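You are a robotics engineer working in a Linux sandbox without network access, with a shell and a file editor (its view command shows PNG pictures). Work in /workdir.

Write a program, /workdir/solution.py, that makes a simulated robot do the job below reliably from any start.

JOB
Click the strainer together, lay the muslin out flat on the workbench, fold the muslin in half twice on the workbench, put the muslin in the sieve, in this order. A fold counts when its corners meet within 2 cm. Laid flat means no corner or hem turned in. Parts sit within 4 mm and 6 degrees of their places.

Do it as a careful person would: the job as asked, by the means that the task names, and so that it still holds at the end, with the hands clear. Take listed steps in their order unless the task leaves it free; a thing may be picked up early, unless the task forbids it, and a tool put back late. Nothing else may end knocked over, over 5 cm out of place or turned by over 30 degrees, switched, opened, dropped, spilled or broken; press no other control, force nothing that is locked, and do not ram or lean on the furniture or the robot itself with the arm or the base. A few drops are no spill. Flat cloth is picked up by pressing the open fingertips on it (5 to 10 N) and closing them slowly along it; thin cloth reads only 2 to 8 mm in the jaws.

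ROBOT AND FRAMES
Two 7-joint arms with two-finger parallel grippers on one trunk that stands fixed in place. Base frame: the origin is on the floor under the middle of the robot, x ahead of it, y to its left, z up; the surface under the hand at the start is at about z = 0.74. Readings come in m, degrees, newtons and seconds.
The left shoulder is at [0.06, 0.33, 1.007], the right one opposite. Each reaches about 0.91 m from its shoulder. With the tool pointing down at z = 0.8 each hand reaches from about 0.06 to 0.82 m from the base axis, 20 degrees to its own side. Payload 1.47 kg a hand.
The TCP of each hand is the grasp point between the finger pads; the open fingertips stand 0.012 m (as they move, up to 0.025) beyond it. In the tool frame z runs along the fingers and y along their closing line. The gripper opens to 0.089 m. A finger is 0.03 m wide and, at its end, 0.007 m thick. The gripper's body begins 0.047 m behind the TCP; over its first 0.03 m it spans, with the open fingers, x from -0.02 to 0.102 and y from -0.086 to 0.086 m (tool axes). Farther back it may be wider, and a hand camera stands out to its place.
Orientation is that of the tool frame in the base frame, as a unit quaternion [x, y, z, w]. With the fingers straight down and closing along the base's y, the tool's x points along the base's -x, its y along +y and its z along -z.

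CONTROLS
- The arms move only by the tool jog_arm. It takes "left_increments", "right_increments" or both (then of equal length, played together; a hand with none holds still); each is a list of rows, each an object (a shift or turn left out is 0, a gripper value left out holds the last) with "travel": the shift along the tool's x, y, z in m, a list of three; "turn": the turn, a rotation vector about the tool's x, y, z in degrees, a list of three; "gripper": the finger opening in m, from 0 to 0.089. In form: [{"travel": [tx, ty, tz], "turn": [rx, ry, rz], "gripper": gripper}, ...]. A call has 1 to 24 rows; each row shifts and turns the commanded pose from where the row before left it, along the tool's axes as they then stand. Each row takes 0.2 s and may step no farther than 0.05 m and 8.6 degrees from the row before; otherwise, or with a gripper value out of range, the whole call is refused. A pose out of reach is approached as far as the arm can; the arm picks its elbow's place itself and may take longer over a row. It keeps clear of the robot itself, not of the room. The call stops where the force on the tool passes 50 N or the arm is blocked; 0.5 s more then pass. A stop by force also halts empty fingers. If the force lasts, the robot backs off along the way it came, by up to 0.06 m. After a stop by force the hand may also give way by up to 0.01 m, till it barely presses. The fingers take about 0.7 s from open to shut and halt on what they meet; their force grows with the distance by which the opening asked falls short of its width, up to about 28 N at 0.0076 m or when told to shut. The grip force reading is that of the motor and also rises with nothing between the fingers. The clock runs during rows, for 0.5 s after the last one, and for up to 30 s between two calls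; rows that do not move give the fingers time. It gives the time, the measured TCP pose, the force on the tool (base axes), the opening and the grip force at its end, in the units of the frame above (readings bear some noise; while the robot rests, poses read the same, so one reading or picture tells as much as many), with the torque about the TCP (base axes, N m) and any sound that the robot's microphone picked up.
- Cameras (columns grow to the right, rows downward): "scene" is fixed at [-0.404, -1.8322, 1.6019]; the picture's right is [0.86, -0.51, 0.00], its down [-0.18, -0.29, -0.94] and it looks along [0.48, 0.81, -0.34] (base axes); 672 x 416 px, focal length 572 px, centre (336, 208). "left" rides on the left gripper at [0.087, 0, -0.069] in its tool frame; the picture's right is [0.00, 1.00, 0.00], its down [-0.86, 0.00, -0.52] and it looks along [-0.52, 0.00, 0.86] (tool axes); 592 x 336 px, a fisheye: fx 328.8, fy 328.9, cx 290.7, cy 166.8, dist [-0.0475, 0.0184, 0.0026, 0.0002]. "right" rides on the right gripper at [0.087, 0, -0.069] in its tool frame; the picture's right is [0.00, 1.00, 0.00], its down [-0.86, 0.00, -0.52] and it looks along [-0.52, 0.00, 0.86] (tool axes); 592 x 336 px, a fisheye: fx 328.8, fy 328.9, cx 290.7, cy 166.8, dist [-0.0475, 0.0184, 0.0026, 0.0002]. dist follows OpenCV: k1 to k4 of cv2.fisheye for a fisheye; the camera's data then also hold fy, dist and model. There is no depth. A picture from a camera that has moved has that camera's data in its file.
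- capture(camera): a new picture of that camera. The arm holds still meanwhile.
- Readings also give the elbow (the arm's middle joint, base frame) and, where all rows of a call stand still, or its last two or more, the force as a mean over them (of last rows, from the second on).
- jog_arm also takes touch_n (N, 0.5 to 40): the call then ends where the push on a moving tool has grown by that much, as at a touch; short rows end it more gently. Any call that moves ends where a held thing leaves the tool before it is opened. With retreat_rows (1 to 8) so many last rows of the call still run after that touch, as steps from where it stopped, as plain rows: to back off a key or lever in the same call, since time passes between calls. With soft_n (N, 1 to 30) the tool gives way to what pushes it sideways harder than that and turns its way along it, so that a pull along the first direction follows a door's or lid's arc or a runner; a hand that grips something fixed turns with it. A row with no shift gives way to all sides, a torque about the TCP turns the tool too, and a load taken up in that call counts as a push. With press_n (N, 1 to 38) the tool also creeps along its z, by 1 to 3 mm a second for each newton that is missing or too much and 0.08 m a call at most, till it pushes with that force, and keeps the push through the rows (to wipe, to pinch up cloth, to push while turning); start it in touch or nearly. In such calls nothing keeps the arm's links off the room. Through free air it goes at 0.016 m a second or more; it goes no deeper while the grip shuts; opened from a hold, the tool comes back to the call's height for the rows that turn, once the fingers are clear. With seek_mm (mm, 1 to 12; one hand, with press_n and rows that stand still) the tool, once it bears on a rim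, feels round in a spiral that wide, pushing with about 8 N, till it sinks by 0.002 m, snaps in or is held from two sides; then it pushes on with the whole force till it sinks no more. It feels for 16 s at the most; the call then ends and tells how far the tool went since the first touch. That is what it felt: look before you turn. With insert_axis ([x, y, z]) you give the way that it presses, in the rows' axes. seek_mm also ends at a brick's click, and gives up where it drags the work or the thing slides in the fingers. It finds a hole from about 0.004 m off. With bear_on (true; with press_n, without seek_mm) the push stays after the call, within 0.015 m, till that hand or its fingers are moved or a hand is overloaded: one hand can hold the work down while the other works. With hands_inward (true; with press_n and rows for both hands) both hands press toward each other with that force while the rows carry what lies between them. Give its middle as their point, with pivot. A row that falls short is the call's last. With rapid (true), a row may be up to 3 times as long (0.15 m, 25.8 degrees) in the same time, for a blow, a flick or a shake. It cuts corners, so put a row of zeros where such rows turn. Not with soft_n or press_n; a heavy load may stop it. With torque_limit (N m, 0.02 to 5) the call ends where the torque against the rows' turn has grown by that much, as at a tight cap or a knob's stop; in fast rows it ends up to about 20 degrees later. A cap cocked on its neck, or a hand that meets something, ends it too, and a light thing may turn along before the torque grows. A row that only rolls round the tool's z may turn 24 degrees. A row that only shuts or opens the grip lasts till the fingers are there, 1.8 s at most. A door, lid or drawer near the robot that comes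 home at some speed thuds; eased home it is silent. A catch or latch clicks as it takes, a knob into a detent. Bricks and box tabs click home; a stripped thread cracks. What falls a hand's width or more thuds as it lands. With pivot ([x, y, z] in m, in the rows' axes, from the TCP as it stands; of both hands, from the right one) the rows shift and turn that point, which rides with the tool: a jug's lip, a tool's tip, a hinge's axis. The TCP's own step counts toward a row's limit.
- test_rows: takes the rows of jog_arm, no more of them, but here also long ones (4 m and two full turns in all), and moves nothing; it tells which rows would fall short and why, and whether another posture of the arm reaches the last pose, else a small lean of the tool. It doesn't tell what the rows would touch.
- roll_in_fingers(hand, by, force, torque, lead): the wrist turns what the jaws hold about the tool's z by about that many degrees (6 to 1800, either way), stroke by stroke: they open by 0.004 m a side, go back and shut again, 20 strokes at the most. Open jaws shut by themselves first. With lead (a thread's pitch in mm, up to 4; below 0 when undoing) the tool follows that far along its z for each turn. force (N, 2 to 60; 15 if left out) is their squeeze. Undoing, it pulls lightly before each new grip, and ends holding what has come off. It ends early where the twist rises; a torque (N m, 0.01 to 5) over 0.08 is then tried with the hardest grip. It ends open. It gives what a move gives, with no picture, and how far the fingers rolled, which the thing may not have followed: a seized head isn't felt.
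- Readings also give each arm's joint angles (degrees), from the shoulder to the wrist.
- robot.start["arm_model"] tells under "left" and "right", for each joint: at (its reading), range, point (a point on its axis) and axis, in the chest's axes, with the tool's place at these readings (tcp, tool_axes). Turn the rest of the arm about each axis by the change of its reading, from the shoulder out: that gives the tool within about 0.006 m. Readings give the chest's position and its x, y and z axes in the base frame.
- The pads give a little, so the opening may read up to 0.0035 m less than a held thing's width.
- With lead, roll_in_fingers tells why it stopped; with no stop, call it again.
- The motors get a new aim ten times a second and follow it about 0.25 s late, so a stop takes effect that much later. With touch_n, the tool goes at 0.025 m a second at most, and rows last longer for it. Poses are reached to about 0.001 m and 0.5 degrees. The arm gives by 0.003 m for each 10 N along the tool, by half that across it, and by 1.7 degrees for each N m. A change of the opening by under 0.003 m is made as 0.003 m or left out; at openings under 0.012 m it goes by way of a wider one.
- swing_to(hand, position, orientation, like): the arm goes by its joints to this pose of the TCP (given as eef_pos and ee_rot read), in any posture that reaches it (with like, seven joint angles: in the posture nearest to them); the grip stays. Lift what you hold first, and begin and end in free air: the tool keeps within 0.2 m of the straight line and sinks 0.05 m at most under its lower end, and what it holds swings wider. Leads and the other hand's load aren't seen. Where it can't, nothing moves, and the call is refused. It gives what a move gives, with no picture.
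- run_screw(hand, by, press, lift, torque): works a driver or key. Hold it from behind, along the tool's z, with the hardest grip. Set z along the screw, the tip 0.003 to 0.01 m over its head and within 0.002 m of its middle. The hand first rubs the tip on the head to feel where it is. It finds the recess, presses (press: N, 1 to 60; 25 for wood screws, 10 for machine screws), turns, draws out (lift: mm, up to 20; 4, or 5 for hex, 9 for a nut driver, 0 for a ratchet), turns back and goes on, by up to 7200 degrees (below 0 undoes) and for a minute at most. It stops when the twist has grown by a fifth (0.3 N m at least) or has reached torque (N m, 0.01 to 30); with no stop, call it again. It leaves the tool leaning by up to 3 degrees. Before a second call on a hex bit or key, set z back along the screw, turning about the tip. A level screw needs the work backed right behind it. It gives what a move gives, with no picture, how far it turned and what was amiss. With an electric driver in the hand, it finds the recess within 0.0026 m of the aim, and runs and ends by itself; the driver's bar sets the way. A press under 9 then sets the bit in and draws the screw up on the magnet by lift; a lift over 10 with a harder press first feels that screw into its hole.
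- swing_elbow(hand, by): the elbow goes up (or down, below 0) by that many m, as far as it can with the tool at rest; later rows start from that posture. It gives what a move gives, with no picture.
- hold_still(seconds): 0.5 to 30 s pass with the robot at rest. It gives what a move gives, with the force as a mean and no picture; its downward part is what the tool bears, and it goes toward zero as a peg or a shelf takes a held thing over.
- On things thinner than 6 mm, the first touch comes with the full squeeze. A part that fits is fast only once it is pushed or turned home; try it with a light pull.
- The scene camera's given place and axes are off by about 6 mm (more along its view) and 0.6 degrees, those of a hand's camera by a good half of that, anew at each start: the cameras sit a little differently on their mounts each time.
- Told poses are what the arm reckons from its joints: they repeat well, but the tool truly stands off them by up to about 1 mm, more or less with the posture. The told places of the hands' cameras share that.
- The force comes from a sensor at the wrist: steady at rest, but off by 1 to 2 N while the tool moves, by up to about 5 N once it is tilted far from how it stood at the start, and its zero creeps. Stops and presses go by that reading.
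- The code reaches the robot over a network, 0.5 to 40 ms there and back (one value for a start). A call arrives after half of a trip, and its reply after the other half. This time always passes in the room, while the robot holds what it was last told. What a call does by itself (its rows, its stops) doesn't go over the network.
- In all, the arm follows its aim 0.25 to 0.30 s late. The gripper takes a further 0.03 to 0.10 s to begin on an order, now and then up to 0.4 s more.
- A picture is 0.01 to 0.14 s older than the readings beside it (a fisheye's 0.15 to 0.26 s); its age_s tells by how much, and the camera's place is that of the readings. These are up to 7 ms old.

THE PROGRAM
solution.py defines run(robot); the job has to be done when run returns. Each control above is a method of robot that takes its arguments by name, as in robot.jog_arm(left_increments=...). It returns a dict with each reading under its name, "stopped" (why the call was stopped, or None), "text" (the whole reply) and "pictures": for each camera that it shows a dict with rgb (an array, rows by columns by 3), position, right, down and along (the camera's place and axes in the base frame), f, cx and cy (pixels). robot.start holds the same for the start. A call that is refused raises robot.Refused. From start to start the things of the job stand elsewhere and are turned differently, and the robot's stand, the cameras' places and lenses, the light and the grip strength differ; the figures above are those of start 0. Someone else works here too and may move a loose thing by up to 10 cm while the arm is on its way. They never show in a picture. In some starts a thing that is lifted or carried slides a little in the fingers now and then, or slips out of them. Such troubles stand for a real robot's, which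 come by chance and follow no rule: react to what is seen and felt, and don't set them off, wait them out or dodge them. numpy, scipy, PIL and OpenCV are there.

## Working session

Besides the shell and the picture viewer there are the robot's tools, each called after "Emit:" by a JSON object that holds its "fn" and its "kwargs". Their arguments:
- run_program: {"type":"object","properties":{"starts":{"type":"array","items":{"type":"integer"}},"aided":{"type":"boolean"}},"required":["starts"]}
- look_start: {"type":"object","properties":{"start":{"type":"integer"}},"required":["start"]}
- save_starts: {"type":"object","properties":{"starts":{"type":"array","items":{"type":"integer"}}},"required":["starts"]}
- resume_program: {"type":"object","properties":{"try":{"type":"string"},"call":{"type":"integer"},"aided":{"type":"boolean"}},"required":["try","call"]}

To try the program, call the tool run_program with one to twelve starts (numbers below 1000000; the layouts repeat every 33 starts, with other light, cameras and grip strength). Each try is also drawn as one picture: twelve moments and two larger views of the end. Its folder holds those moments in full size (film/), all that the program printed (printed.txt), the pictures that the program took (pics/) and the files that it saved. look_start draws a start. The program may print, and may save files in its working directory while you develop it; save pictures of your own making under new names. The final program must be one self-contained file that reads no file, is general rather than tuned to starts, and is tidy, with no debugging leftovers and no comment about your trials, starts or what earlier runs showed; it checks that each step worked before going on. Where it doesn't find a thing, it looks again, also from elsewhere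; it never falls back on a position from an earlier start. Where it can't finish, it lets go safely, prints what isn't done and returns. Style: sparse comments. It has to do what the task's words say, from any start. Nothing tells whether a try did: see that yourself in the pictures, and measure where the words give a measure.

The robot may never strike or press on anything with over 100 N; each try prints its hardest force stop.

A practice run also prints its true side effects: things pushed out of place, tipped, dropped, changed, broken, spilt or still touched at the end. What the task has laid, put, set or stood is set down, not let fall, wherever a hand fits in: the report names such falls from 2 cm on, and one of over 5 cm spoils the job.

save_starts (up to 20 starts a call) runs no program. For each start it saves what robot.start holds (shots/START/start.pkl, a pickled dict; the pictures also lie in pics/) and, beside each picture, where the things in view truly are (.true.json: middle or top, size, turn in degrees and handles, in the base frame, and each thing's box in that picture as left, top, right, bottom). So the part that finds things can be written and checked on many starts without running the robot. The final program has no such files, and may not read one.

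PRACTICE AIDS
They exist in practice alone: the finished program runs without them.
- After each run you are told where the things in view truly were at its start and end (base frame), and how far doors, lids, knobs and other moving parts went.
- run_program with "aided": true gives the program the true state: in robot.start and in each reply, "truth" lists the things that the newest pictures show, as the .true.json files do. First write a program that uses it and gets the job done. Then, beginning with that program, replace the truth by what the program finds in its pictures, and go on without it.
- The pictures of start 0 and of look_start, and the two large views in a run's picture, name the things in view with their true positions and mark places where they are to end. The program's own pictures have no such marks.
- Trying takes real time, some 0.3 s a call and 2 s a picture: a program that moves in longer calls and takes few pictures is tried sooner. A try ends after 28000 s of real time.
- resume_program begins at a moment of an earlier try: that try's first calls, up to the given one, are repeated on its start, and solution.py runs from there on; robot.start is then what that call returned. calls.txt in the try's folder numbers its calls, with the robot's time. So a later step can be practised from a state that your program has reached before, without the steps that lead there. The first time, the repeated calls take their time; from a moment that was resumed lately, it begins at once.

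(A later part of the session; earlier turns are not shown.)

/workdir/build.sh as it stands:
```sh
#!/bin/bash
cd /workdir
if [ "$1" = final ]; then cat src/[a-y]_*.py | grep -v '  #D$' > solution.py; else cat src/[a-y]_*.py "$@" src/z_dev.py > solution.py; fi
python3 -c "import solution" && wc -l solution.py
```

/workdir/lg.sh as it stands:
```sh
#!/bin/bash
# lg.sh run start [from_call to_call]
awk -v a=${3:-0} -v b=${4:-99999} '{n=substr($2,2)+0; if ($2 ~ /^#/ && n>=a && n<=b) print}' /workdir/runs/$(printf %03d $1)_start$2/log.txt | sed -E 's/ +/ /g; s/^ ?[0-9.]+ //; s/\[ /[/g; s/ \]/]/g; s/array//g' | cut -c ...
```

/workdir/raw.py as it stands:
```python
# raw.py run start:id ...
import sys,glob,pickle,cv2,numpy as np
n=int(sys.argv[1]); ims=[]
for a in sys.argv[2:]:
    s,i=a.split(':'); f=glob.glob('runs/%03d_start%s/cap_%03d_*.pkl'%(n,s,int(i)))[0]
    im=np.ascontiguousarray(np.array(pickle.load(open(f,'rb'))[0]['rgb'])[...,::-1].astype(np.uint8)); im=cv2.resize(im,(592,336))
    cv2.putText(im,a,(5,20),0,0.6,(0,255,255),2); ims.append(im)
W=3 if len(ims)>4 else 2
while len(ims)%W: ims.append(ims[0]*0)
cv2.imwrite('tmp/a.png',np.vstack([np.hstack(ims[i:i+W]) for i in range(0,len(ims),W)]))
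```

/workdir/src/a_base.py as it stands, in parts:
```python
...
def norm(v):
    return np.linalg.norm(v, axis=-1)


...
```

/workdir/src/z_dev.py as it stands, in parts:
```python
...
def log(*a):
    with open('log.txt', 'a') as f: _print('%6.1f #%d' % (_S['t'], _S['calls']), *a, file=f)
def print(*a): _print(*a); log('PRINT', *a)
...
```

View /workdir/tmp/a.png

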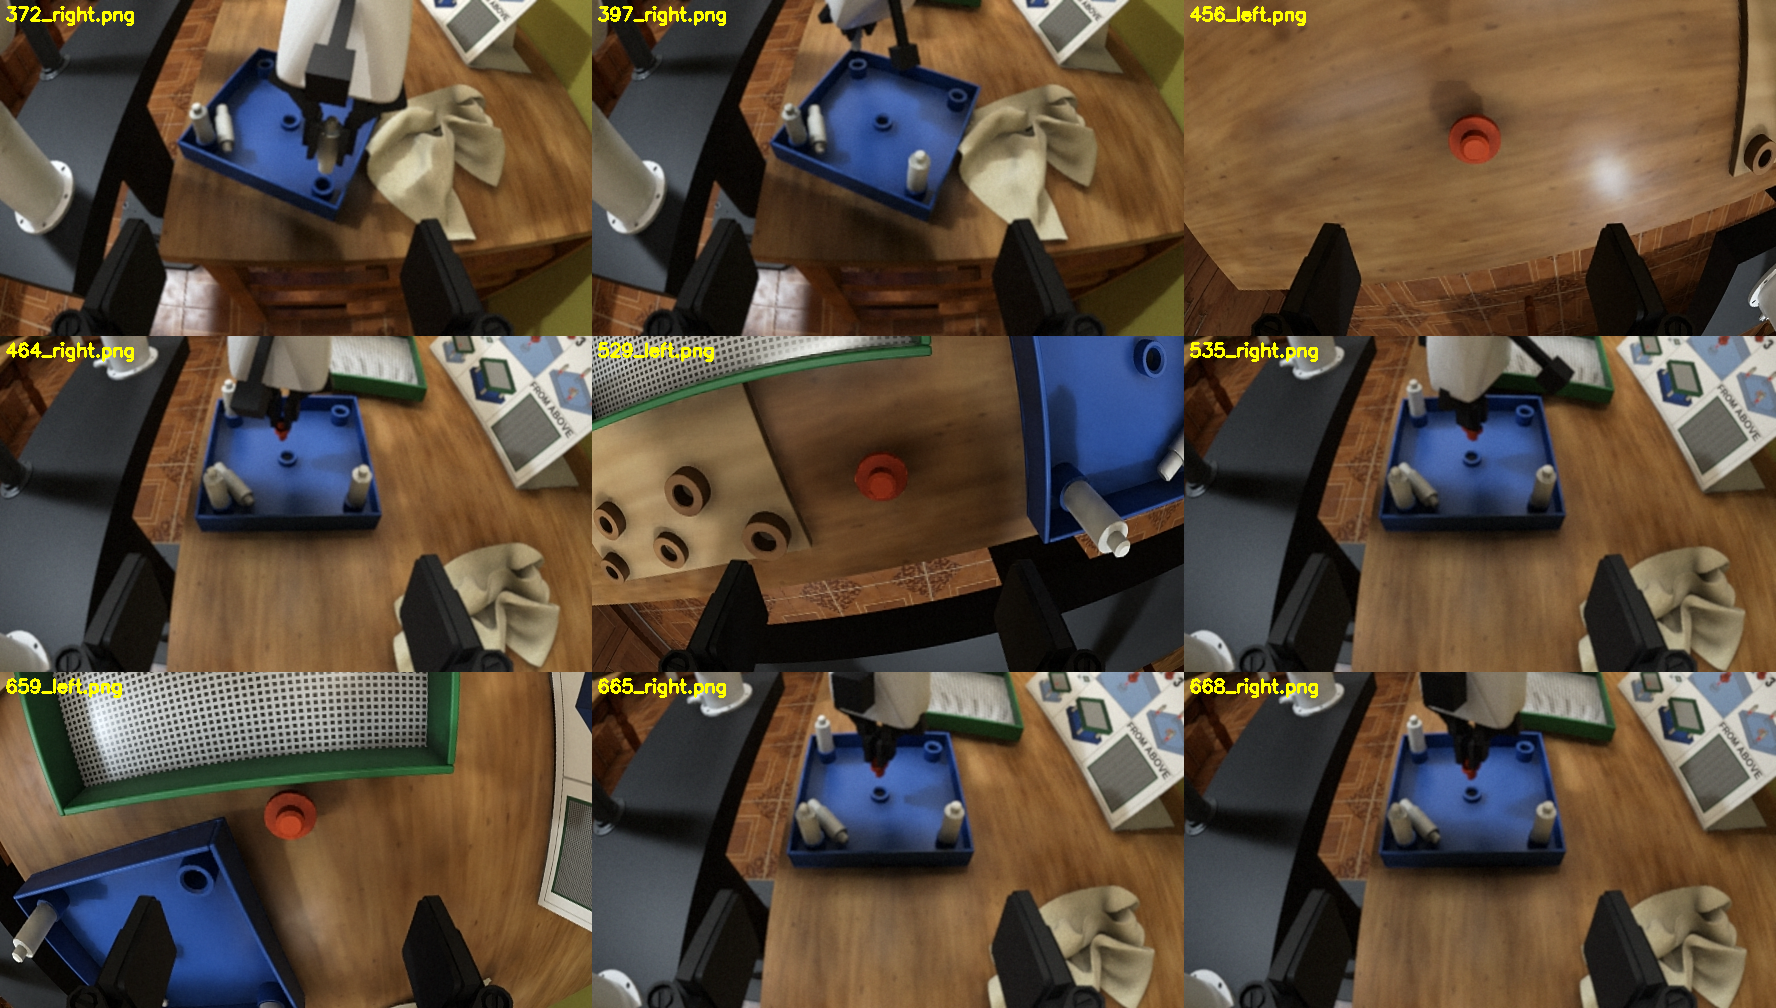

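```bash
cd /workdir; cat > mv.py <<'EOF'
import re,glob,sys,numpy as np
tot=set(); 
for f in sorted(glob.glob('runs/*_start*/log.txt')):
    if int(f[5:8])<int(sys.argv[1]): continue
    L=open(f).read().split('\n'); last=None; out=[]
    if not any('watched at hover' in l for l in L): continue
    tot.add(f.split('start')[1].split('/')[0])
    for l in L:
        if 'before drag' in l: last=None
        m=re.search(r'#(\d+) CHECK basin \[(.*?)\] err \[(.*?)\].*yaw (\S+) m (\S+)',l)
        if m:
            p=np.array(m[2].split(),float)-np.array(m[3].split(),float)/1000
            if last is not None and np.linalg.norm(p-last)>0.015: out.append((m[1],((p-last)[:2]*1000).round().astype(int).tolist(),m[3].split()[:2],m[4],m[5]))
            last=p
    if out: print(f[5:-8],out)
print(len(tot))
EOF
python3 mv.py 30; grep -h 'PRINT' runs/0[5-8]*/log.txt | grep -E 'moved|not where' | sed -E 's/.*PRINT//' | sort | uniq -c; ./build.sh
```

```text
038_start2 [('182', [-5, -26], ['1.2', '-0.7'], '-0.4', '0.88'), ('185', [1, -28], ['1.5', '0.4'], '-0.7', '0.86'), ('188', [5, -26], ['2.1', '-0.1'], '-0.6', '0.82'), ('191', [10, -26], ['1.7', '-0.1'], '-0.2', '0.76'), ('241', [106, -37], ['1.5', '-0.9'], '-0.4', '0.87')]
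053_start16 [('81', [-129, -166], ['0.6', '-0.8'], '-0.7', '0.77'), ('85', [-38, 4], ['38.6', '-4.8'], '-0.7', '0.77')]
67
      3  trying again: swing_to was refused: it found no way there; nothing moved
1957 solution.py
```

Emit:
{"fn": "run_program", "kwargs": {"starts": [1002,1012,1013,1014,1015,1016,1017,1018,1019,1020,1021,1022], "aided": true}}

```text
start 1002: the program ran to its end; ended at 992 s after 554 calls; force stops 0; side effects: none; picture: runs/086_start1002/film.png
truly, at the start (base frame, m): catch basin middle [0.419, -0.261, 0.758], turned -84.0 degrees; mesh tray middle [0.564, 0.269, 0.769], turned -99.0 degrees; drain plug middle [0.293, 0.352, 0.753], turned 94.0 degrees; stand leg middle [0.425, 0.453, 0.79], turned 41.0 degrees; stand leg middle [0.473, 0.457, 0.79], turned -19.0 degrees; stand leg middle [0.374, 0.542, 0.781], turned 126.0 degrees; stand leg middle [0.375, 0.43, 0.79], turned -6.0 degrees; muslin middle [0.661, -0.238, 0.759], its own corners [[0.753, -0.175, 0.741], [0.717, -0.287, 0.741], [0.668, -0.389, 0.752], [0.53, -0.172, 0.742]], 35% lying open; workbench top [0.68, 0.35, 0.74], turned -90.0 degrees; sieve top [0.564, 0.269, 0.764], turned -99.0 degrees; strainer board middle [0.505, 0.405, 0.751], turned -90.0 degrees; strainer leaflet middle [0.865, 0.176, 0.873], turned -86.0 degrees
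truly, at the end (base frame, m): catch basin middle [0.41, 0.027, 0.758], turned -89.0 degrees; mesh tray middle [0.564, 0.269, 0.769], turned -99.0 degrees; drain plug middle [0.371, 0.215, 0.757], turned 73.0 degrees; stand leg middle [0.493, -0.054, 0.787], turned -18.0 degrees; stand leg middle [0.327, 0.108, 0.787], turned -79.0 degrees; stand leg middle [0.491, 0.11, 0.787], turned 68.0 degrees; stand leg middle [0.329, -0.056, 0.787], turned -70.0 degrees; muslin middle [0.661, -0.238, 0.759], its own corners [[0.753, -0.175, 0.741], [0.717, -0.287, 0.741], [0.668, -0.389, 0.752], [0.53, -0.172, 0.742]], 35% lying open; workbench top [0.68, 0.35, 0.74], turned -90.0 degrees; sieve top [0.564, 0.269, 0.764], turned -99.0 degrees; strainer board middle [0.505, 0.405, 0.751], turned -90.0 degrees
trying again: the plug did not go in
trying again: the plug did not go in
trying again: the plug did not go in
trying again: the plug did not go in
trying again: the plug did not go in
not done: click the strainer together; lay the muslin flat, fold it twice and put it in the sieve (the plug did not go in)

start 1012: the program ran to its end; ended at 917 s after 543 calls; force stops 0; side effects: none; picture: runs/086_start1012/film.png
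truly, at the start (base frame, m): catch basin middle [0.416, -0.291, 0.758], turned -90.0 degrees; mesh tray middle [0.627, 0.402, 0.773], turned -171.0 degrees; drain plug middle [0.321, 0.44, 0.757], turned -49.0 degrees; stand leg middle [0.589, 0.253, 0.79], turned 53.0 degrees; stand leg middle [0.506, 0.225, 0.79], turned -144.0 degrees; stand leg middle [0.418, 0.211, 0.79], turned 104.0 degrees; stand leg middle [0.309, 0.288, 0.751], turned 99.0 degrees; muslin middle [0.661, -0.338, 0.759], its own corners [[0.753, -0.275, 0.741], [0.717, -0.387, 0.741], [0.668, -0.489, 0.752], [0.53, -0.271, 0.742]], 35% lying open; workbench top [0.68, 0.25, 0.74], turned -90.0 degrees; sieve top [0.627, 0.402, 0.767], turned -171.0 degrees; strainer board middle [0.529, 0.343, 0.751], turned -82.0 degrees
truly, at the end (base frame, m): catch basin middle [0.478, -0.374, 0.758], turned -89.0 degrees; mesh tray middle [0.479, -0.374, 0.84], turned -179.0 degrees; stand leg middle [0.395, -0.293, 0.787], turned 24.0 degrees; stand leg middle [0.561, -0.455, 0.787], turned -174.0 degrees; stand leg middle [0.397, -0.457, 0.787], turned 75.0 degrees; stand leg middle [0.559, -0.291, 0.787], turned 64.0 degrees; muslin middle [0.482, -0.376, 0.837], its own corners [[0.401, -0.306, 0.838], [0.403, -0.305, 0.835], [0.404, -0.3, 0.839], [0.405, -0.301, 0.84]], 27% lying open; workbench top [0.68, 0.25, 0.74], turned -90.0 degrees; sieve top [0.479, -0.374, 0.835], turned -89.0 degrees; strainer board middle [0.529, 0.343, 0.751], turned -82.0 degrees
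trying again: the muslin is not in the fingers

start 1013: the program ran to its end; ended at 774 s after 462 calls; force stops 0; side effects: none; picture: runs/086_start1013/film.png
truly, at the start (base frame, m): catch basin middle [0.529, -0.255, 0.758], turned -87.0 degrees; mesh tray middle [0.685, 0.281, 0.769], turned 74.0 degrees; drain plug middle [0.428, 0.416, 0.766], turned 80.0 degrees; stand leg middle [0.498, 0.384, 0.79], turned -8.0 degrees; stand leg middle [0.418, 0.319, 0.79], turned 27.0 degrees; stand leg middle [0.512, 0.483, 0.79], turned -17.0 degrees; stand leg middle [0.523, 0.44, 0.79], turned 123.0 degrees; muslin middle [0.761, -0.287, 0.76], its own corners [[0.853, -0.225, 0.741], [0.817, -0.337, 0.741], [0.767, -0.439, 0.752], [0.638, -0.219, 0.755]], 34% lying open; workbench top [0.78, 0.3, 0.74], turned -90.0 degrees; sieve top [0.684, 0.282, 0.764], turned 74.0 degrees; strainer board middle [0.59, 0.354, 0.751], turned -94.0 degrees
truly, at the end (base frame, m): catch basin middle [0.502, -0.323, 0.758], turned -90.0 degrees; mesh tray middle [0.503, -0.322, 0.84], turned 0.0 degrees; stand leg middle [0.421, -0.405, 0.787], turned -17.0 degrees; stand leg middle [0.584, -0.24, 0.787], turned -60.0 degrees; stand leg middle [0.42, -0.241, 0.787], turned 78.0 degrees; muslin middle [0.507, -0.325, 0.838], its own corners [[0.42, -0.255, 0.836], [0.436, -0.25, 0.835], [0.434, -0.242, 0.836], [0.432, -0.245, 0.837]], 27% lying open; workbench top [0.78, 0.3, 0.74], turned -90.0 degrees; sieve top [0.503, -0.322, 0.835], turned -90.0 degrees; strainer board middle [0.59, 0.354, 0.751], turned -94.0 degrees

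start 1014: the program ran to its end; ended at 771 s after 459 calls; force stops 0; side effects: none; picture: runs/086_start1014/film.png
truly, at the start (base frame, m): catch basin middle [0.42, -0.212, 0.758], turned -87.0 degrees; mesh tray middle [0.594, 0.471, 0.769], turned -18.0 degrees; drain plug middle [0.419, 0.272, 0.766], turned 58.0 degrees; stand leg middle [0.351, 0.318, 0.79], turned 83.0 degrees; stand leg middle [0.412, 0.48, 0.79], turned 151.0 degrees; stand leg middle [0.314, 0.453, 0.781], turned 63.0 degrees; stand leg middle [0.315, 0.28, 0.781], turned -124.0 degrees; muslin middle [0.661, -0.237, 0.76], its own corners [[0.753, -0.175, 0.741], [0.717, -0.287, 0.741], [0.665, -0.39, 0.752], [0.531, -0.171, 0.743]], 34% lying open; workbench top [0.68, 0.35, 0.74], turned -90.0 degrees; sieve top [0.594, 0.471, 0.764], turned -18.0 degrees; strainer board middle [0.522, 0.375, 0.751], turned -90.0 degrees
truly, at the end (base frame, m): catch basin middle [0.478, -0.274, 0.758], turned -90.0 degrees; mesh tray middle [0.479, -0.273, 0.84], turned -90.0 degrees; stand leg middle [0.561, -0.355, 0.787], turned 39.0 degrees; stand leg middle [0.56, -0.191, 0.787], turned 107.0 degrees; stand leg middle [0.396, -0.192, 0.787], turned 4.0 degrees; stand leg middle [0.397, -0.356, 0.787], turned -168.0 degrees; muslin middle [0.486, -0.273, 0.837], its own corners [[0.401, -0.208, 0.837], [0.408, -0.198, 0.835], [0.405, -0.198, 0.836], [0.405, -0.204, 0.838]], 27% lying open; sieve top [0.479, -0.273, 0.835], turned -90.0 degrees; strainer board middle [0.522, 0.375, 0.751], turned -90.0 degrees

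start 1015: the program ran to its end; ended at 752 s after 458 calls; force stops 0; side effects: none; picture: runs/086_start1015/film.png
truly, at the start (base frame, m): catch basin middle [0.414, -0.268, 0.758], turned -87.0 degrees; mesh tray middle [0.576, 0.431, 0.773], turned 105.0 degrees; drain plug middle [0.431, 0.248, 0.766], turned -163.0 degrees; stand leg middle [0.33, 0.216, 0.781], turned -138.0 degrees; stand leg middle [0.348, 0.319, 0.79], turned -178.0 degrees; stand leg middle [0.386, 0.344, 0.79], turned -124.0 degrees; stand leg middle [0.489, 0.207, 0.751], turned 10.0 degrees; muslin middle [0.661, -0.288, 0.759], its own corners [[0.753, -0.225, 0.741], [0.717, -0.337, 0.741], [0.668, -0.439, 0.752], [0.53, -0.221, 0.742]], 35% lying open; workbench top [0.68, 0.3, 0.74], turned -90.0 degrees; sieve top [0.576, 0.431, 0.767], turned 105.0 degrees; strainer board middle [0.492, 0.376, 0.751], turned -85.0 degrees
truly, at the end (base frame, m): catch basin middle [0.479, -0.323, 0.758], turned -90.0 degrees; mesh tray middle [0.48, -0.323, 0.84], turned 90.0 degrees; stand leg middle [0.398, -0.406, 0.787], turned -168.0 degrees; stand leg middle [0.562, -0.405, 0.787], turned 134.0 degrees; stand leg middle [0.397, -0.242, 0.787], turned -168.0 degrees; stand leg middle [0.561, -0.241, 0.787], turned -158.0 degrees; muslin middle [0.487, -0.324, 0.837], its own corners [[0.401, -0.256, 0.836], [0.413, -0.251, 0.835], [0.411, -0.246, 0.836], [0.408, -0.249, 0.837]], 28% lying open; sieve top [0.48, -0.323, 0.835], turned -90.0 degrees; strainer board middle [0.492, 0.376, 0.751], turned -85.0 degrees

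start 1016: the program ran to its end; ended at 776 s after 459 calls; force stops 0; side effects: none; picture: runs/086_start1016/film.png
truly, at the start (base frame, m): catch basin middle [0.478, -0.178, 0.758], turned -86.0 degrees; mesh tray middle [0.661, 0.483, 0.773], turned 173.0 degrees; drain plug middle [0.363, 0.382, 0.757], turned -67.0 degrees; stand leg middle [0.365, 0.544, 0.781], turned 167.0 degrees; stand leg middle [0.409, 0.462, 0.79], turned 56.0 degrees; stand leg middle [0.502, 0.323, 0.79], turned -69.0 degrees; stand leg middle [0.495, 0.416, 0.79], turned 134.0 degrees; muslin middle [0.711, -0.237, 0.761], its own corners [[0.803, -0.175, 0.741], [0.767, -0.287, 0.741], [0.715, -0.388, 0.755], [0.588, -0.166, 0.754]], 33% lying open; workbench top [0.73, 0.35, 0.74], turned -90.0 degrees; sieve top [0.661, 0.483, 0.767], turned 173.0 degrees; strainer board middle [0.585, 0.44, 0.751], turned -81.0 degrees
truly, at the end (base frame, m): catch basin middle [0.48, -0.273, 0.758], turned -90.0 degrees; mesh tray middle [0.481, -0.272, 0.84], turned 90.0 degrees; stand leg middle [0.562, -0.191, 0.787], turned 107.0 degrees; stand leg middle [0.398, -0.191, 0.787], turned -4.0 degrees; stand leg middle [0.399, -0.355, 0.787], turned -113.0 degrees; muslin middle [0.484, -0.276, 0.837], its own corners [[0.403, -0.205, 0.837], [0.411, -0.201, 0.835], [0.411, -0.195, 0.836], [0.407, -0.2, 0.838]], 27% lying open; workbench top [0.73, 0.35, 0.74], turned -90.0 degrees; sieve top [0.481, -0.272, 0.835], turned -90.0 degrees; strainer board middle [0.585, 0.44, 0.751], turned -81.0 degrees

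start 1017: the program ran to its end; ended at 775 s after 460 calls; force stops 0; side effects: none; picture: runs/086_start1017/film.png
truly, at the start (base frame, m): catch basin middle [0.424, -0.272, 0.758], turned -90.0 degrees; mesh tray middle [0.6, 0.398, 0.773], turned -83.0 degrees; drain plug middle [0.406, 0.396, 0.766], turned -61.0 degrees; stand leg middle [0.392, 0.494, 0.79], turned 15.0 degrees; stand leg middle [0.311, 0.246, 0.781], turned -36.0 degrees; stand leg middle [0.454, 0.425, 0.79], turned -138.0 degrees; stand leg middle [0.465, 0.284, 0.79], turned 168.0 degrees; muslin middle [0.66, -0.288, 0.76], its own corners [[0.753, -0.225, 0.741], [0.717, -0.337, 0.741], [0.666, -0.439, 0.753], [0.535, -0.221, 0.757]], 34% lying open; workbench top [0.68, 0.3, 0.74], turned -90.0 degrees; sieve top [0.6, 0.398, 0.767], turned -83.0 degrees; strainer board middle [0.541, 0.39, 0.751], turned -83.0 degrees; strainer leaflet middle [0.875, 0.061, 0.873], turned -89.0 degrees
truly, at the end (base frame, m): catch basin middle [0.48, -0.325, 0.758], turned -90.0 degrees; mesh tray middle [0.481, -0.324, 0.84], turned -90.0 degrees; stand leg middle [0.562, -0.243, 0.787], turned -28.0 degrees; stand leg middle [0.398, -0.243, 0.787], turned 179.0 degrees; muslin middle [0.487, -0.328, 0.837], its own corners [[0.408, -0.256, 0.836], [0.416, -0.25, 0.835], [0.414, -0.245, 0.836], [0.412, -0.252, 0.837]], 27% lying open; workbench top [0.68, 0.3, 0.74], turned -90.0 degrees; sieve top [0.481, -0.324, 0.835], turned -90.0 degrees; strainer board middle [0.541, 0.39, 0.751], turned -83.0 degrees

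start 1018: the program ran to its end; ended at 799 s after 481 calls; force stops 0; side effects: none; picture: runs/086_start1018/film.png
truly, at the start (base frame, m): catch basin middle [0.424, -0.279, 0.758], turned -93.0 degrees; mesh tray middle [0.597, 0.301, 0.773], turned 102.0 degrees; drain plug middle [0.306, 0.343, 0.757], turned 75.0 degrees; stand leg middle [0.296, 0.378, 0.751], turned 99.0 degrees; stand leg middle [0.431, 0.45, 0.79], turned -152.0 degrees; stand leg middle [0.392, 0.296, 0.79], turned 57.0 degrees; stand leg middle [0.45, 0.263, 0.79], turned -24.0 degrees; muslin middle [0.66, -0.287, 0.76], its own corners [[0.753, -0.225, 0.741], [0.717, -0.337, 0.741], [0.666, -0.437, 0.758], [0.538, -0.224, 0.762]], 34% lying open; workbench top [0.68, 0.3, 0.74], turned -90.0 degrees; sieve top [0.597, 0.301, 0.767], turned 102.0 degrees; strainer board middle [0.534, 0.348, 0.751], turned -82.0 degrees; strainer leaflet middle [0.892, 0.141, 0.873], turned -96.0 degrees
truly, at the end (base frame, m): catch basin middle [0.477, -0.324, 0.758], turned -89.0 degrees; mesh tray middle [0.478, -0.324, 0.84], turned 90.0 degrees; stand leg middle [0.558, -0.241, 0.787], turned 41.0 degrees; stand leg middle [0.394, -0.242, 0.787], turned 147.0 degrees; stand leg middle [0.396, -0.406, 0.787], turned -69.0 degrees; muslin middle [0.482, -0.328, 0.837], its own corners [[0.4, -0.256, 0.837], [0.412, -0.254, 0.835], [0.408, -0.249, 0.836], [0.404, -0.251, 0.837]], 27% lying open; workbench top [0.68, 0.3, 0.74], turned -90.0 degrees; sieve top [0.478, -0.324, 0.835], turned -90.0 degrees; strainer board middle [0.534, 0.348, 0.751], turned -82.0 degrees

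start 1019: the program ran to its end; ended at 932 s after 551 calls; force stops 0; side effects: none; picture: runs/086_start1019/film.png
truly, at the start (base frame, m): catch basin middle [0.38, -0.236, 0.758], turned -92.0 degrees; mesh tray middle [0.536, 0.461, 0.769], turned 104.0 degrees; drain plug middle [0.281, 0.359, 0.756], turned -101.0 degrees; stand leg middle [0.597, 0.32, 0.79], turned 98.0 degrees; stand leg middle [0.27, 0.268, 0.751], turned 99.0 degrees; stand leg middle [0.357, 0.303, 0.79], turned 36.0 degrees; stand leg middle [0.352, 0.366, 0.79], turned 85.0 degrees; muslin middle [0.612, -0.287, 0.759], its own corners [[0.702, -0.224, 0.741], [0.667, -0.337, 0.741], [0.617, -0.439, 0.751], [0.491, -0.205, 0.756]], 34% lying open; workbench top [0.63, 0.3, 0.74], turned -90.0 degrees; sieve top [0.536, 0.461, 0.764], turned 104.0 degrees; strainer board middle [0.48, 0.379, 0.751], turned -78.0 degrees
truly, at the end (base frame, m): catch basin middle [0.479, -0.324, 0.758], turned -90.0 degrees; mesh tray middle [0.48, -0.324, 0.84], turned 90.0 degrees; stand leg middle [0.396, -0.243, 0.787], turned 61.0 degrees; stand leg middle [0.56, -0.242, 0.787], turned 147.0 degrees; muslin middle [0.486, -0.328, 0.837], its own corners [[0.404, -0.259, 0.836], [0.41, -0.255, 0.835], [0.409, -0.248, 0.836], [0.411, -0.251, 0.837]], 27% lying open; workbench top [0.63, 0.3, 0.74], turned -90.0 degrees; sieve top [0.48, -0.324, 0.835], turned -90.0 degrees; strainer board middle [0.48, 0.379, 0.751], turned -78.0 degrees
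trying again: stopped in row 21 (left hand): the held thing left the tool; the commanded pose is now the measured one

start 1020: the program ran to its end; ended at 876 s after 533 calls; force stops 0; side effects: none; picture: runs/086_start1020/film.png
truly, at the start (base frame, m): catch basin middle [0.51, -0.344, 0.758], turned -90.0 degrees; mesh tray middle [0.676, 0.386, 0.773], turned 72.0 degrees; drain plug middle [0.5, 0.435, 0.766], turned 157.0 degrees; stand leg middle [0.446, 0.284, 0.79], turned -178.0 degrees; stand leg middle [0.467, 0.383, 0.79], turned -144.0 degrees; stand leg middle [0.508, 0.315, 0.79], turned 13.0 degrees; stand leg middle [0.44, 0.171, 0.781], turned 26.0 degrees; muslin middle [0.76, -0.337, 0.759], its own corners [[0.853, -0.275, 0.741], [0.817, -0.387, 0.741], [0.767, -0.489, 0.754], [0.63, -0.271, 0.742]], 35% lying open; workbench top [0.78, 0.25, 0.74], turned -90.0 degrees; sieve top [0.676, 0.386, 0.767], turned 72.0 degrees; strainer board middle [0.607, 0.342, 0.751], turned -89.0 degrees
truly, at the end (base frame, m): catch basin middle [0.502, -0.376, 0.758], turned -90.0 degrees; mesh tray middle [0.503, -0.375, 0.84], turned 0.0 degrees; stand leg middle [0.584, -0.293, 0.787], turned -171.0 degrees; stand leg middle [0.42, -0.294, 0.787], turned -17.0 degrees; stand leg middle [0.42, -0.458, 0.787], turned -5.0 degrees; muslin middle [0.507, -0.378, 0.837], its own corners [[0.424, -0.307, 0.838], [0.434, -0.305, 0.835], [0.429, -0.301, 0.836], [0.43, -0.3, 0.837]], 27% lying open; workbench top [0.78, 0.25, 0.74], turned -90.0 degrees; sieve top [0.503, -0.375, 0.835], turned -90.0 degrees; strainer board middle [0.607, 0.342, 0.751], turned -89.0 degrees
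trying again: stopped in row 10 (left hand): the held thing left the tool; the commanded pose is now the measured one

start 1021: the program ran to its end; ended at 780 s after 461 calls; force stops 0; side effects: none; picture: runs/086_start1021/film.png
truly, at the start (base frame, m): catch basin middle [0.418, -0.245, 0.758], turned -95.0 degrees; mesh tray middle [0.638, 0.43, 0.769], turned 87.0 degrees; drain plug middle [0.479, 0.458, 0.766], turned 93.0 degrees; stand leg middle [0.469, 0.276, 0.79], turned 164.0 degrees; stand leg middle [0.309, 0.233, 0.781], turned 153.0 degrees; stand leg middle [0.514, 0.266, 0.79], turned 89.0 degrees; stand leg middle [0.355, 0.325, 0.79], turned 77.0 degrees; muslin middle [0.66, -0.288, 0.759], its own corners [[0.753, -0.225, 0.741], [0.717, -0.337, 0.741], [0.666, -0.438, 0.755], [0.531, -0.22, 0.741]], 35% lying open; workbench top [0.68, 0.3, 0.74], turned -90.0 degrees; sieve top [0.638, 0.429, 0.763], turned 87.0 degrees; strainer board middle [0.52, 0.371, 0.751], turned -92.0 degrees; strainer leaflet middle [0.889, 0.126, 0.873], turned -92.0 degrees
truly, at the end (base frame, m): catch basin middle [0.479, -0.324, 0.758], turned -89.0 degrees; mesh tray middle [0.48, -0.323, 0.84], turned 1.0 degrees; stand leg middle [0.562, -0.405, 0.787], turned 135.0 degrees; stand leg middle [0.398, -0.407, 0.787], turned 124.0 degrees; stand leg middle [0.396, -0.243, 0.787], turned 59.0 degrees; stand leg middle [0.56, -0.241, 0.787], turned 49.0 degrees; muslin middle [0.485, -0.326, 0.837], its own corners [[0.401, -0.259, 0.837], [0.409, -0.251, 0.835], [0.408, -0.25, 0.836], [0.405, -0.253, 0.837]], 27% lying open; sieve top [0.48, -0.323, 0.835], turned -89.0 degrees; strainer board middle [0.52, 0.371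, 0.751], turned -92.0 degrees

start 1022: the program ran to its end; ended at 781 s after 458 calls; force stops 0; side effects: none; picture: runs/086_start1022/film.png
truly, at the start (base frame, m): catch basin middle [0.366, -0.158, 0.758], turned -90.0 degrees; mesh tray middle [0.55, 0.393, 0.769], turned 75.0 degrees; drain plug middle [0.298, 0.494, 0.766], turned 126.0 degrees; stand leg middle [0.347, 0.444, 0.79], turned -93.0 degrees; stand leg middle [0.271, 0.593, 0.781], turned 58.0 degrees; stand leg middle [0.348, 0.324, 0.79], turned 3.0 degrees; stand leg middle [0.32, 0.398, 0.79], turned 39.0 degrees; muslin middle [0.611, -0.188, 0.759], its own corners [[0.703, -0.125, 0.741], [0.667, -0.237, 0.741], [0.618, -0.339, 0.752], [0.48, -0.122, 0.742]], 35% lying open; workbench top [0.63, 0.4, 0.74], turned -90.0 degrees; sieve top [0.55, 0.393, 0.764], turned 75.0 degrees
truly, at the end (base frame, m): catch basin middle [0.478, -0.226, 0.758], turned -90.0 degrees; mesh tray middle [0.479, -0.225, 0.84], turned 0.0 degrees; drain plug middle [0.478, -0.226, 0.763], turned 53.0 degrees; stand leg middle [0.395, -0.144, 0.787], turned -152.0 degrees; stand leg middle [0.559, -0.143, 0.787], turned -17.0 degrees; stand leg middle [0.397, -0.308, 0.787], turned -57.0 degrees; stand leg middle [0.561, -0.307, 0.787], turned -21.0 degrees; muslin middle [0.482, -0.23, 0.837], its own corners [[0.402, -0.157, 0.837], [0.41, -0.154, 0.835], [0.405, -0.153, 0.836], [0.406, -0.151, 0.837]], 25% lying open; workbench top [0.63, 0.4, 0.74], turned -90.0 degrees; sieve top [0.479, -0.225, 0.835], turned -90.0 degrees; strainer board middle [0.453, 0.438, 0.751], turned -90.0 degrees
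```

```bash
cd /workdir; W=200 ./lg.sh 86 1002 | grep -E 'plug|basin' | head -24; W=160 ./lg.sh 86 1002 175 218
```

```text
#14 CHECK basin [0.419 -0.261 0.758] err [0.2 0.4 0.] tilt 0/0 yaw -0.5 m 0.92 [3.7022 3.4532 4.1086 -0.3074 -0.1446 0.2734]
#38 CHECK plug [0.293 0.352 0.754] err [-0. 0. 0.5] tilt 113/113 m 1.69
#64 CHECK basin [0.416 0.009 0.758] err [0.1 -0.3 0.] tilt 0/0 yaw 0.3 m 0.95 [0.3005 0.4487 0.6288 0.0117 0.2008 -0.0222]
#64 CHECK basin [0.416 0.009 0.758] err [0.1 -0.3 0.] tilt 0/0 yaw 0.3 m 0.95
#85 CHECK basin [0.416 0.009 0.758] err [0.4 0. 0.] tilt 0/0 yaw 0.1 m 0.84 watched at hover
#108 CHECK basin [0.416 0.007 0.758] err [-0.9 -0.6 0.] tilt 0/0 yaw 0.5 m 0.64 watched at hover
#130 CHECK basin [0.417 0.007 0.758] err [-0.3 -0.9 0.] tilt 0/0 yaw 0.3 m 0.95 watched at hover
#153 CHECK basin [0.417 0.005 0.758] err [-0.9 -0.8 0.] tilt 0/0 yaw 0.6 m 0.89 watched at hover
#165 CHECK plug [0.293 0.352 0.754] err [-0.4 0. 0.5] tilt 113/113 m 1.78
#165 plan plug None [(([0.2978, 0.352 , 0.7732]), 10, 179, 8), (([0.4112, 0.74 , 0.7742]), 10, 180, 0)]
#182 CHECK plug [0.413 0.74 0.766] err [0.3 0.3 9.] tilt 0/180 m 1.67
#182 plan plug 0 [(([0.4133, 0.7403, 0.793]), 0, 165, 0), (([0.4171, 0.0052, 0.79]), 0, 75, 0)]
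#193 CHECK basin [0.418 0.004 0.758] err [-0.2 -0.5 0.] tilt 0/0 yaw 0.1 m 0.74 watched at hover
#193 CHECK plug [0.416 0.006 0.818] err [-0.2 -0.2 8.6] tilt 0/179 m 0.00 in hand
#203 PRINT trying again: the plug did not go in
#235 CHECK plug [0.37 0.215 0.757] err [-1. -0.9 -0.2] tilt 52/180 m 1.24
#245 CHECK basin [0.421 0.009 0.758] err [-0.5 0.2 0.] tilt 0/0 yaw 0.7 m 0.84
#255 CHECK plug [0.371 0.216 0.766] err [0.2 0.1 9.] tilt 0/180 m 1.81
#255 plan plug 0 [(([0.3712, 0.2161, 0.793]), 0, 165, 0), (([0.4215, 0.0092, 0.79]), 0, 150, 0)]
#264 CHECK basin [0.422 0.009 0.758] err [-0.2 0.2 0.] tilt 0/0 yaw 0.7 m 0.85 watched at hover
#264 CHECK plug [0.421 0.009 0.815] err [0.4 0.1 8.7] tilt 0/177 m 0.00 in hand
#274 PRINT trying again: the plug did not go in
#305 CHECK plug [0.37 0.214 0.757] err [-0.9 -0.5 -0.2] tilt 52/180 m 1.19
#315 CHECK basin [0.418 0.014 0.758] err [-0.1 -0.5 0.] tilt 0/0 yaw 0.6 m 0.89
#175 . l [0.4112 0.7402 0.7815] [-38 32 -10 104 -2 51 -45] F [0.4, -0.4, 0.3] g 0.0461 0.1 
#176 . l [0.4115 0.7404 0.8565] [-37 25 -11 102 -3 60 -45] F [0.0, -0.5, 0.2] g 0.0461 0.0 
#177 . l [0.4068 0.74 0.9055] [-43 16 -7 107 2 57 -82] F [1.3, -0.1, 1.1] g 0.0884 0.3 
#180 . l [0.4061 0.7405 0.9042] [-25 18 -28 107 10 57 73] F [0.1, -0.2, 0.2] g 0.0884 0.1 
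#182 refit [0.4133 0.7403 0.766] 0 1.67 free [0.4133 0.7405 0.7673] 0 1.72
#182 CHECK plug [0.413 0.74 0.766] err [0.3 0.3 9.] tilt 0/180 m 1.67
#182 plan plug 0 [(([0.4133, 0.7403, 0.793]), 0, 165, 0), (([0.4171, 0.0052, 0.79]), 0, 75, 0)]
#183 . l [0.4133 0.7397 0.8638] [-39 20 -11 108 5 52 -67] F [0.5, -0.3, 0.8] g 0.0884 0.2 
#185 before pick [0.2359 0.3715 0.] 0.6707317073170732
#186 . l [0.413 0.7394 0.8635] [-39 20 -11 109 5 52 -67] F [0.4, -0.3, 0.2] g 0.0313 0.1 
#187 . l [0.4135 0.7406 0.7928] [-40 27 -10 111 7 42 -69] F [0.1, 0.1, 0.4] g 0.0313 0.1 {'touch_n': 6}
#188 . l [0.4133 0.7407 0.7927] [-40 27 -10 111 7 42 -69] F [0.1, -0.3, 0.1] g 0.0113 27.0 
#188 picked 0.0113
#188 carry [[413, 740, 808], [425, 693, 808], [435, 646, 807], [442, 598, 807], [444, 551, 813], [441, 503, 813], [434, 456, 817], [424, 408, 817], [412, 361, 8
#189 . l [0.4349 0.4679 0.8182] [-23 2 2 143 0 35 -69] F [0.4, -0.6, 0.1] g 0.0113 27.1 
#190 . l [0.3849 0.1826 0.8079] [1 -4 24 152 3 32 -61] F [0.1, -0.4, -0.1] g 0.0113 26.9 
#191 . l [0.4158 0.0056 0.8442] [9 14 34 124 -11 45 -55] F [0.3, -0.3, 0.3] g 0.0113 26.7 
#193 CHECK basin [0.418 0.004 0.758] err [-0.2 -0.5 0.] tilt 0/0 yaw 0.1 m 0.74 watched at hover
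#193 CHECK plug [0.416 0.006 0.818] err [-0.2 -0.2 8.6] tilt 0/179 m 0.00 in hand
#194 . l [0.4176 0.0037 0.8163] [11 18 32 125 -15 41 -52] F [-0.1, -0.5, 0.3] g 0.0113 27.0 
#195 . l [0.4183 0.0031 0.8047] [11 20 32 125 -16 39 -51] F [-0.1, -0.2, 0.5] g 0.0113 26.8 {'touch_n': 4}
#195 first stop [0.5281 -0.445 15.]
#196 . l [0.4186 0.0028 0.7973] [12 21 31 125 -18 38 -50] F [-0.6, 1.1, 8.1] g 0.0113 27.0 {'press_n': 9}
#197 . l [0.4204 0.002 0.7969] [12 21 31 124 -17 38 -51] F [-1.3, 3.4, 17.2] g 0.0113 27.0 {'press_n': 18}
#198 . l [0.4216 0.0081 0.7955] [11 21 31 125 -17 38 -52] F [-3.9, -0.9, 9.3] g 0.0107 26.7 {'press_n': 18, 'seek_mm': 6}
#198 !! ['the left tool went since the first touch: [0.0012, 0.0062, -0.0014]']
#198 pressed [3.8281 4.555 5.8] False
#199 . l [0.4185 0.0056 0.8379] [10 15 34 124 -12 44 -54] F [0.4, -0.3, 0.3] g 0.0107 26.8 
#199 carry [[418, 4, 838], [448, 57, 824], [435, 101, 840], [393, 138, 839], [369, 180, 804]]
#200 . l [0.3704 0.2157 0.8045] [-4 -9 25 157 7 32 -90] F [0.0, -0.8, 0.3] g 0.0107 26.4 
#201 . l [0.3713 0.2152 0.7908] [-4 -6 25 157 5 28 -89] F [0.4, -0.3, -0.1] g 0.0107 27.1 {'touch_n': 3}
#202 . l [0.3712 0.2152 0.7907] [-4 -6 25 157 5 28 -89] F [0.2, -0.3, 0.1] g 0.0307 0.1 
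#203 . l [0.3713 0.215 0.866] [-2 -19 22 153 10 45 -93] F [0.3, -0.4, 0.5] g 0.0307 0.0 
#203 PRINT trying again: the plug did not go in
#204 . l [0.3713 0.215 0.8659] [-2 -19 22 153 10 45 -93] F [0.1, -0.2, 0.3] g 0.0447 0.1 
#205 . l [0.3706 0.2153 0.9454] [0 -27 19 145 10 61 -94] F [0.2, -0.5, 0.2] g 0.0447 0.1 
#206 . l [0.4128 0.1322 1.0858] [-50 -33 67 105 13 91 76] F [-0.1, -0.8, 0.3] g 0.0887 0.1 
#207 . l [0.4188 0.1221 1.104] [-58 -38 71 99 16 96 94] F [-0.5, -0.2, 0.1] g 0.0887 0.1 
#210 . l [0.5956 0.2118 1.1004] [-111 -42 101 70 16 95 83] F [0.0, -0.2, 0.2] g 0.0887 0.1 
#213 . l [0.4197 0.3904 1.101] [-63 -42 48 121 7 80 68] F [0.1, -0.5, 0.7] g 0.0887 0.0 
#216 . l [0.58 0.4991 1.0952] [-123 -25 101 92 -3 72 72] F [0.0, -0.6, 0.7] g 0.0887 0.1 
```

```bash
cd /workdir; W=160 ./lg.sh 86 1002 165 175; for f in runs/0[4-8]*/log.txt; do if grep -q 'plan plug None' $f; then echo $f; grep -E 'CHECK plug|plan plug' $f | grep -v 'in hand' | sed -E 's/ +/ /g; s/array//g' | cut -c1-150 | sed -n 2,5p; fi; done | head -70; python3 raw.py 86 1002:168 1002:182
```

```text
#165 refit [0.2926 0.352 0.7535] 113 1.78 free [0.2928 0.352 0.7529] 117 1.86
#165 CHECK plug [0.293 0.352 0.754] err [-0.4 0. 0.5] tilt 113/113 m 1.78
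#165 plan plug None [(([0.2978, 0.352 , 0.7732]), 10, 179, 8), (([0.4112, 0.74 , 0.7742]), 10, 180, 0)]
#166 . l [0.2977 0.352 0.8442] [-9 -27 5 163 2 54 -7] F [0.1, -0.1, 0.0] g 0.0887 0.0 
#168 before pick [0.6847 0.2521 0.] 0.9324324324324325
#169 . l [0.2979 0.352 0.8435] [-9 -28 5 163 2 54 -6] F [0.3, -0.1, 0.1] g 0.0464 0.0 
#170 . l [0.2974 0.3521 0.7724] [-10 -12 5 167 0 36 -6] F [0.4, -0.1, 0.0] g 0.0461 0.1 {'touch_n': 6}
#171 . l [0.2976 0.3521 0.7726] [-10 -12 5 167 0 36 -6] F [0.3, -0.3, 0.1] g 0.0203 26.8 
#171 picked 0.0203
#171 carry [[298, 352, 810], [353, 385, 816], [402, 421, 816], [441, 459, 816], [466, 501, 802], [475, 548, 802], [470, 599, 793], [452, 654, 793], [426, 711, 7
#172 . l [0.475 0.5485 0.8027] [-22 20 -5 119 -4 50 -24] F [0.7, -0.3, -0.2] g 0.0203 27.0 
#173 . l [0.4108 0.7399 0.795] [-38 31 -10 104 -3 52 -45] F [0.3, -0.4, 0.5] g 0.0203 27.0 
#174 . l [0.4113 0.7403 0.7816] [-38 32 -10 104 -2 51 -45] F [0.5, 0.2, 0.4] g 0.0203 26.9 {'touch_n': 3}
#175 . l [0.4112 0.7402 0.7815] [-38 32 -10 104 -2 51 -45] F [0.4, -0.4, 0.3] g 0.0461 0.1 
runs/053_start12/log.txt
 294.9 #178 CHECK plug [0.292 0.352 0.754] err [-1.1 -0.4 0.5] tilt 113/113 m 1.63
 366.0 #217 CHECK plug [0.292 0.352 0.754] err [-1. 0.2 0.5] tilt 113/113 m 1.69
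 366.0 #217 plan plug None [(([0.2972, 0.3522, 0.7732]), 10, 180, 8), (([0.4116, 0.74 , 0.7742]), 10, 180, 0)]
 411.1 #234 CHECK plug [0.406 0.74 0.754] err [ 0.2 -1.8 0.5] tilt 113/113 m 1.74
runs/053_start20/log.txt
 276.9 #162 CHECK plug [0.537 0.164 0.754] err [ 0.1 -0.1 0.5] tilt 113/113 m 1.68
 276.9 #162 plan plug None [(([0.5372, 0.161 , 0.7743]), 45, -89, 30), (([0.6255, 0.145 , 0.7704]), 16, -180, 30)]
 304.8 #178 CHECK plug [0.609 0.145 0.757] err [0. 0.4 0.8] tilt 52/51 m 1.63
 304.8 #178 plan plug 0 [(([0.5878, 0.1457, 0.7734]), 52, 179, 8), (([ 0.5171, -0.0071, 0.79 ]), 0, 164, 0)]
runs/058_start20/log.txt
 286.4 #162 CHECK plug [0.537 0.164 0.754] err [ 0. -0.2 0.5] tilt 113/113 m 1.71
 286.4 #162 plan plug None [(([0.5371, 0.1609, 0.7743]), 45, -89, 30), (([0.4955, 0.4805, 0.7704]), 16, 60, 8)]
 323.6 #182 CHECK plug [0.505 0.495 0.757] err [-0.4 -0.1 0.8] tilt 52/51 m 1.66
 323.6 #182 plan plug 0 [(([0.5154, 0.5136, 0.7797]), 24, -120, 8), (([ 0.5104, -0.0065, 0.7941]), 28, -180, 0)]
runs/058_start5/log.txt
 111.9 #72 CHECK plug [0.455 0.305 0.766] err [-0.2 0.2 0. ] tilt 0/0 m 1.83
 111.9 #72 plan plug 0 [(([0.4548, 0.3052, 0.793 ]), 0, 135, 0), (([ 0.4645, -0.0755, 0.79 ]), 0, 90, 0)]
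 166.7 #110 CHECK plug [0.487 0.295 0.763] err [-0.6 0.3 0.5] tilt 113/113 m 1.64
 376.8 #237 CHECK plug [0.487 0.295 0.763] err [-0.7 0.3 0.5] tilt 113/113 m 1.66
runs/063_start152/log.txt
 354.9 #204 CHECK plug [0.537 0.165 0.754] err [-0.2 0.7 0.5] tilt 113/113 m 1.49
 380.6 #221 CHECK plug [0.537 0.164 0.754] err [0.2 0.3 0.5] tilt 113/113 m 1.71
 380.6 #221 plan plug None [(([0.5372, 0.1614, 0.7744]), 45, -89, 8), (([0.462 , 0.5095, 0.7704]), 16, -60, 0)]
 418.3 #241 CHECK plug [0.47 0.496 0.757] err [-0.3 0.5 0.8] tilt 52/51 m 1.72
runs/063_start161/log.txt
 239.3 #140 CHECK plug [0.28 0.359 0.757] err [-0.7 -0.2 0.8] tilt 52/52 m 1.71
 239.3 #140 plan plug None [(([0.2839, 0.3595, 0.777 ]), 18, -168, 30), (([0.5677, 0.1476, 0.778 ]), 18, -135, 0)]
 271.7 #157 CHECK plug [0.565 0.144 0.757] err [0.1 0. 0.8] tilt 52/51 m 1.65
 271.7 #157 plan plug 0 [(([0.5496, 0.1283, 0.7785]), 30, -135, 0), (([0.3682, 0.0307, 0.7938]), 22, -150, 0)]
runs/064_start152/log.txt
 320.2 #182 CHECK plug [0.537 0.164 0.754] err [0.1 0.1 0.5] tilt 113/113 m 1.71
 320.2 #182 plan plug None [(([0.5371, 0.1612, 0.7743]), 45, -89, 30), (([0.4703, 0.5118, 0.7704]), 16, -90, 0)]
 356.9 #202 CHECK plug [0.471 0.496 0.757] err [-0.5 -0. 0.8] tilt 52/51 m 1.71
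 356.9 #202 plan plug 0 [(([0.4703, 0.4744, 0.7797]), 24, 89, 8), (([ 0.5207, -0.0005, 0.7941]), 28, 44, 0)]
runs/064_start161/log.txt
 237.2 #139 CHECK plug [0.28 0.359 0.757] err [-0.8 -0.2 0.8] tilt 52/52 m 1.68
 237.2 #139 plan plug None [(([0.2823, 0.3592, 0.7758]), 10, -170, 150), (([0.4962, 0.6335, 0.7768]), 10, 135, 0)]
 268.0 #156 CHECK plug [0.495 0.635 0.757] err [-0.6 0.7 0.8] tilt 52/51 m 1.70
 268.0 #156 plan plug 0 [(([0.4806, 0.6502, 0.7797]), 24, -46, 0), (([0.3611, 0.027 , 0.7941]), 28, -121, 0)]
runs/068_start149/log.txt
 110.3 #73 CHECK plug [0.462 0.378 0.766] err [-0.5 0.3 0. ] tilt 0/0 m 1.83
 110.3 #73 plan plug 0 [(([0.4615, 0.3783, 0.793 ]), 0, -105, 0), (([0.4642, 0.0327, 0.79 ]), 0, -150, 0)]
 157.3 #110 CHECK plug [0.537 0.319 0.763] err [-0.4 1.2 0.5] tilt 113/113 m 1.54
 231.4 #165 CHECK plug [0.537 0.319 0.763] err [-0.3 1.2 0.5] tilt 113/113 m 1.50
runs/074_start177/log.txt
 161.3 #110 CHECK plug [0.288 0.351 0.754] err [-1.7 -0.5 0.5] tilt 113/114 m 1.38
 335.4 #197 CHECK plug [0.289 0.351 0.754] err [-1.2 -0.8 0.5] tilt 113/114 m 1.58
 335.4 #197 plan plug None [(([0.293 , 0.3512, 0.771 ]), 0, 180, 30), (([0.4072, 0.74 , 0.772 ]), 0, -180, 0)]
 383.3 #214 CHECK plug [0.405 0.732 0.754] err [ 0.7 -1.3 0.5] tilt 113/113 m 1.68
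runs/074_start191/log.txt
 110.5 #72 CHECK plug [0.363 0.383 0.757] err [-0.4 0.5 0. ] tilt 0/0 m 1.70
 110.5 #72 plan plug 0 [(([0.3626, 0.3825, 0.784 ]), 0, 90, 0), (([0.468 , 0.0323, 0.79 ]), 0, 45, 0)]
 167.0 #111 CHECK plug [0.386 0.286 0.754] err [-0.4 1.5 0.5] tilt 113/113 m 1.75
 357.8 #216 CHECK plug [0.386 0.286 0.754] err [-0.4 0.9 0.5] tilt 113/113 m 1.77
runs/086_start1002/log.txt
 292.6 #165 CHECK plug [0.293 0.352 0.754] err [-0.4 0. 0.5] tilt 113/113 m 1.78
 292.6 #165 plan plug None [(([0.2978, 0.352 , 0.7732]), 10, 179, 8), (([0.4112, 0.74 , 0.7742]), 10, 180, 0)]
 333.9 #182 CHECK plug [0.413 0.74 0.766] err [0.3 0.3 9. ] tilt 0/180 m 1.67
 333.9 #182 plan plug 0 [(([0.4133, 0.7403, 0.793 ]), 0, 165, 0), (([0.4171, 0.0052, 0.79 ]), 0, 75, 0)]
runs/086_start1019/log.txt
 254.9 #156 CHECK plug [0.28 0.359 0.757] err [-0.8 0.4 0.8] tilt 52/52 m 1.69
 323.8 #198 CHECK plug [0.28 0.359 0.757] err [-0.8 -0. 0.7] tilt 52/52 m 1.70
 323.8 #198 plan plug None [(([0.2823, 0.3594, 0.7758]), 10, -170, 150), (([0.5661, 0.1465, 0.7768]), 10, -135, 0)]
 354.6 #215 CHECK plug [0.565 0.145 0.757] err [-0.8 -0.1 0.8] tilt 52/51 m 1.57
```

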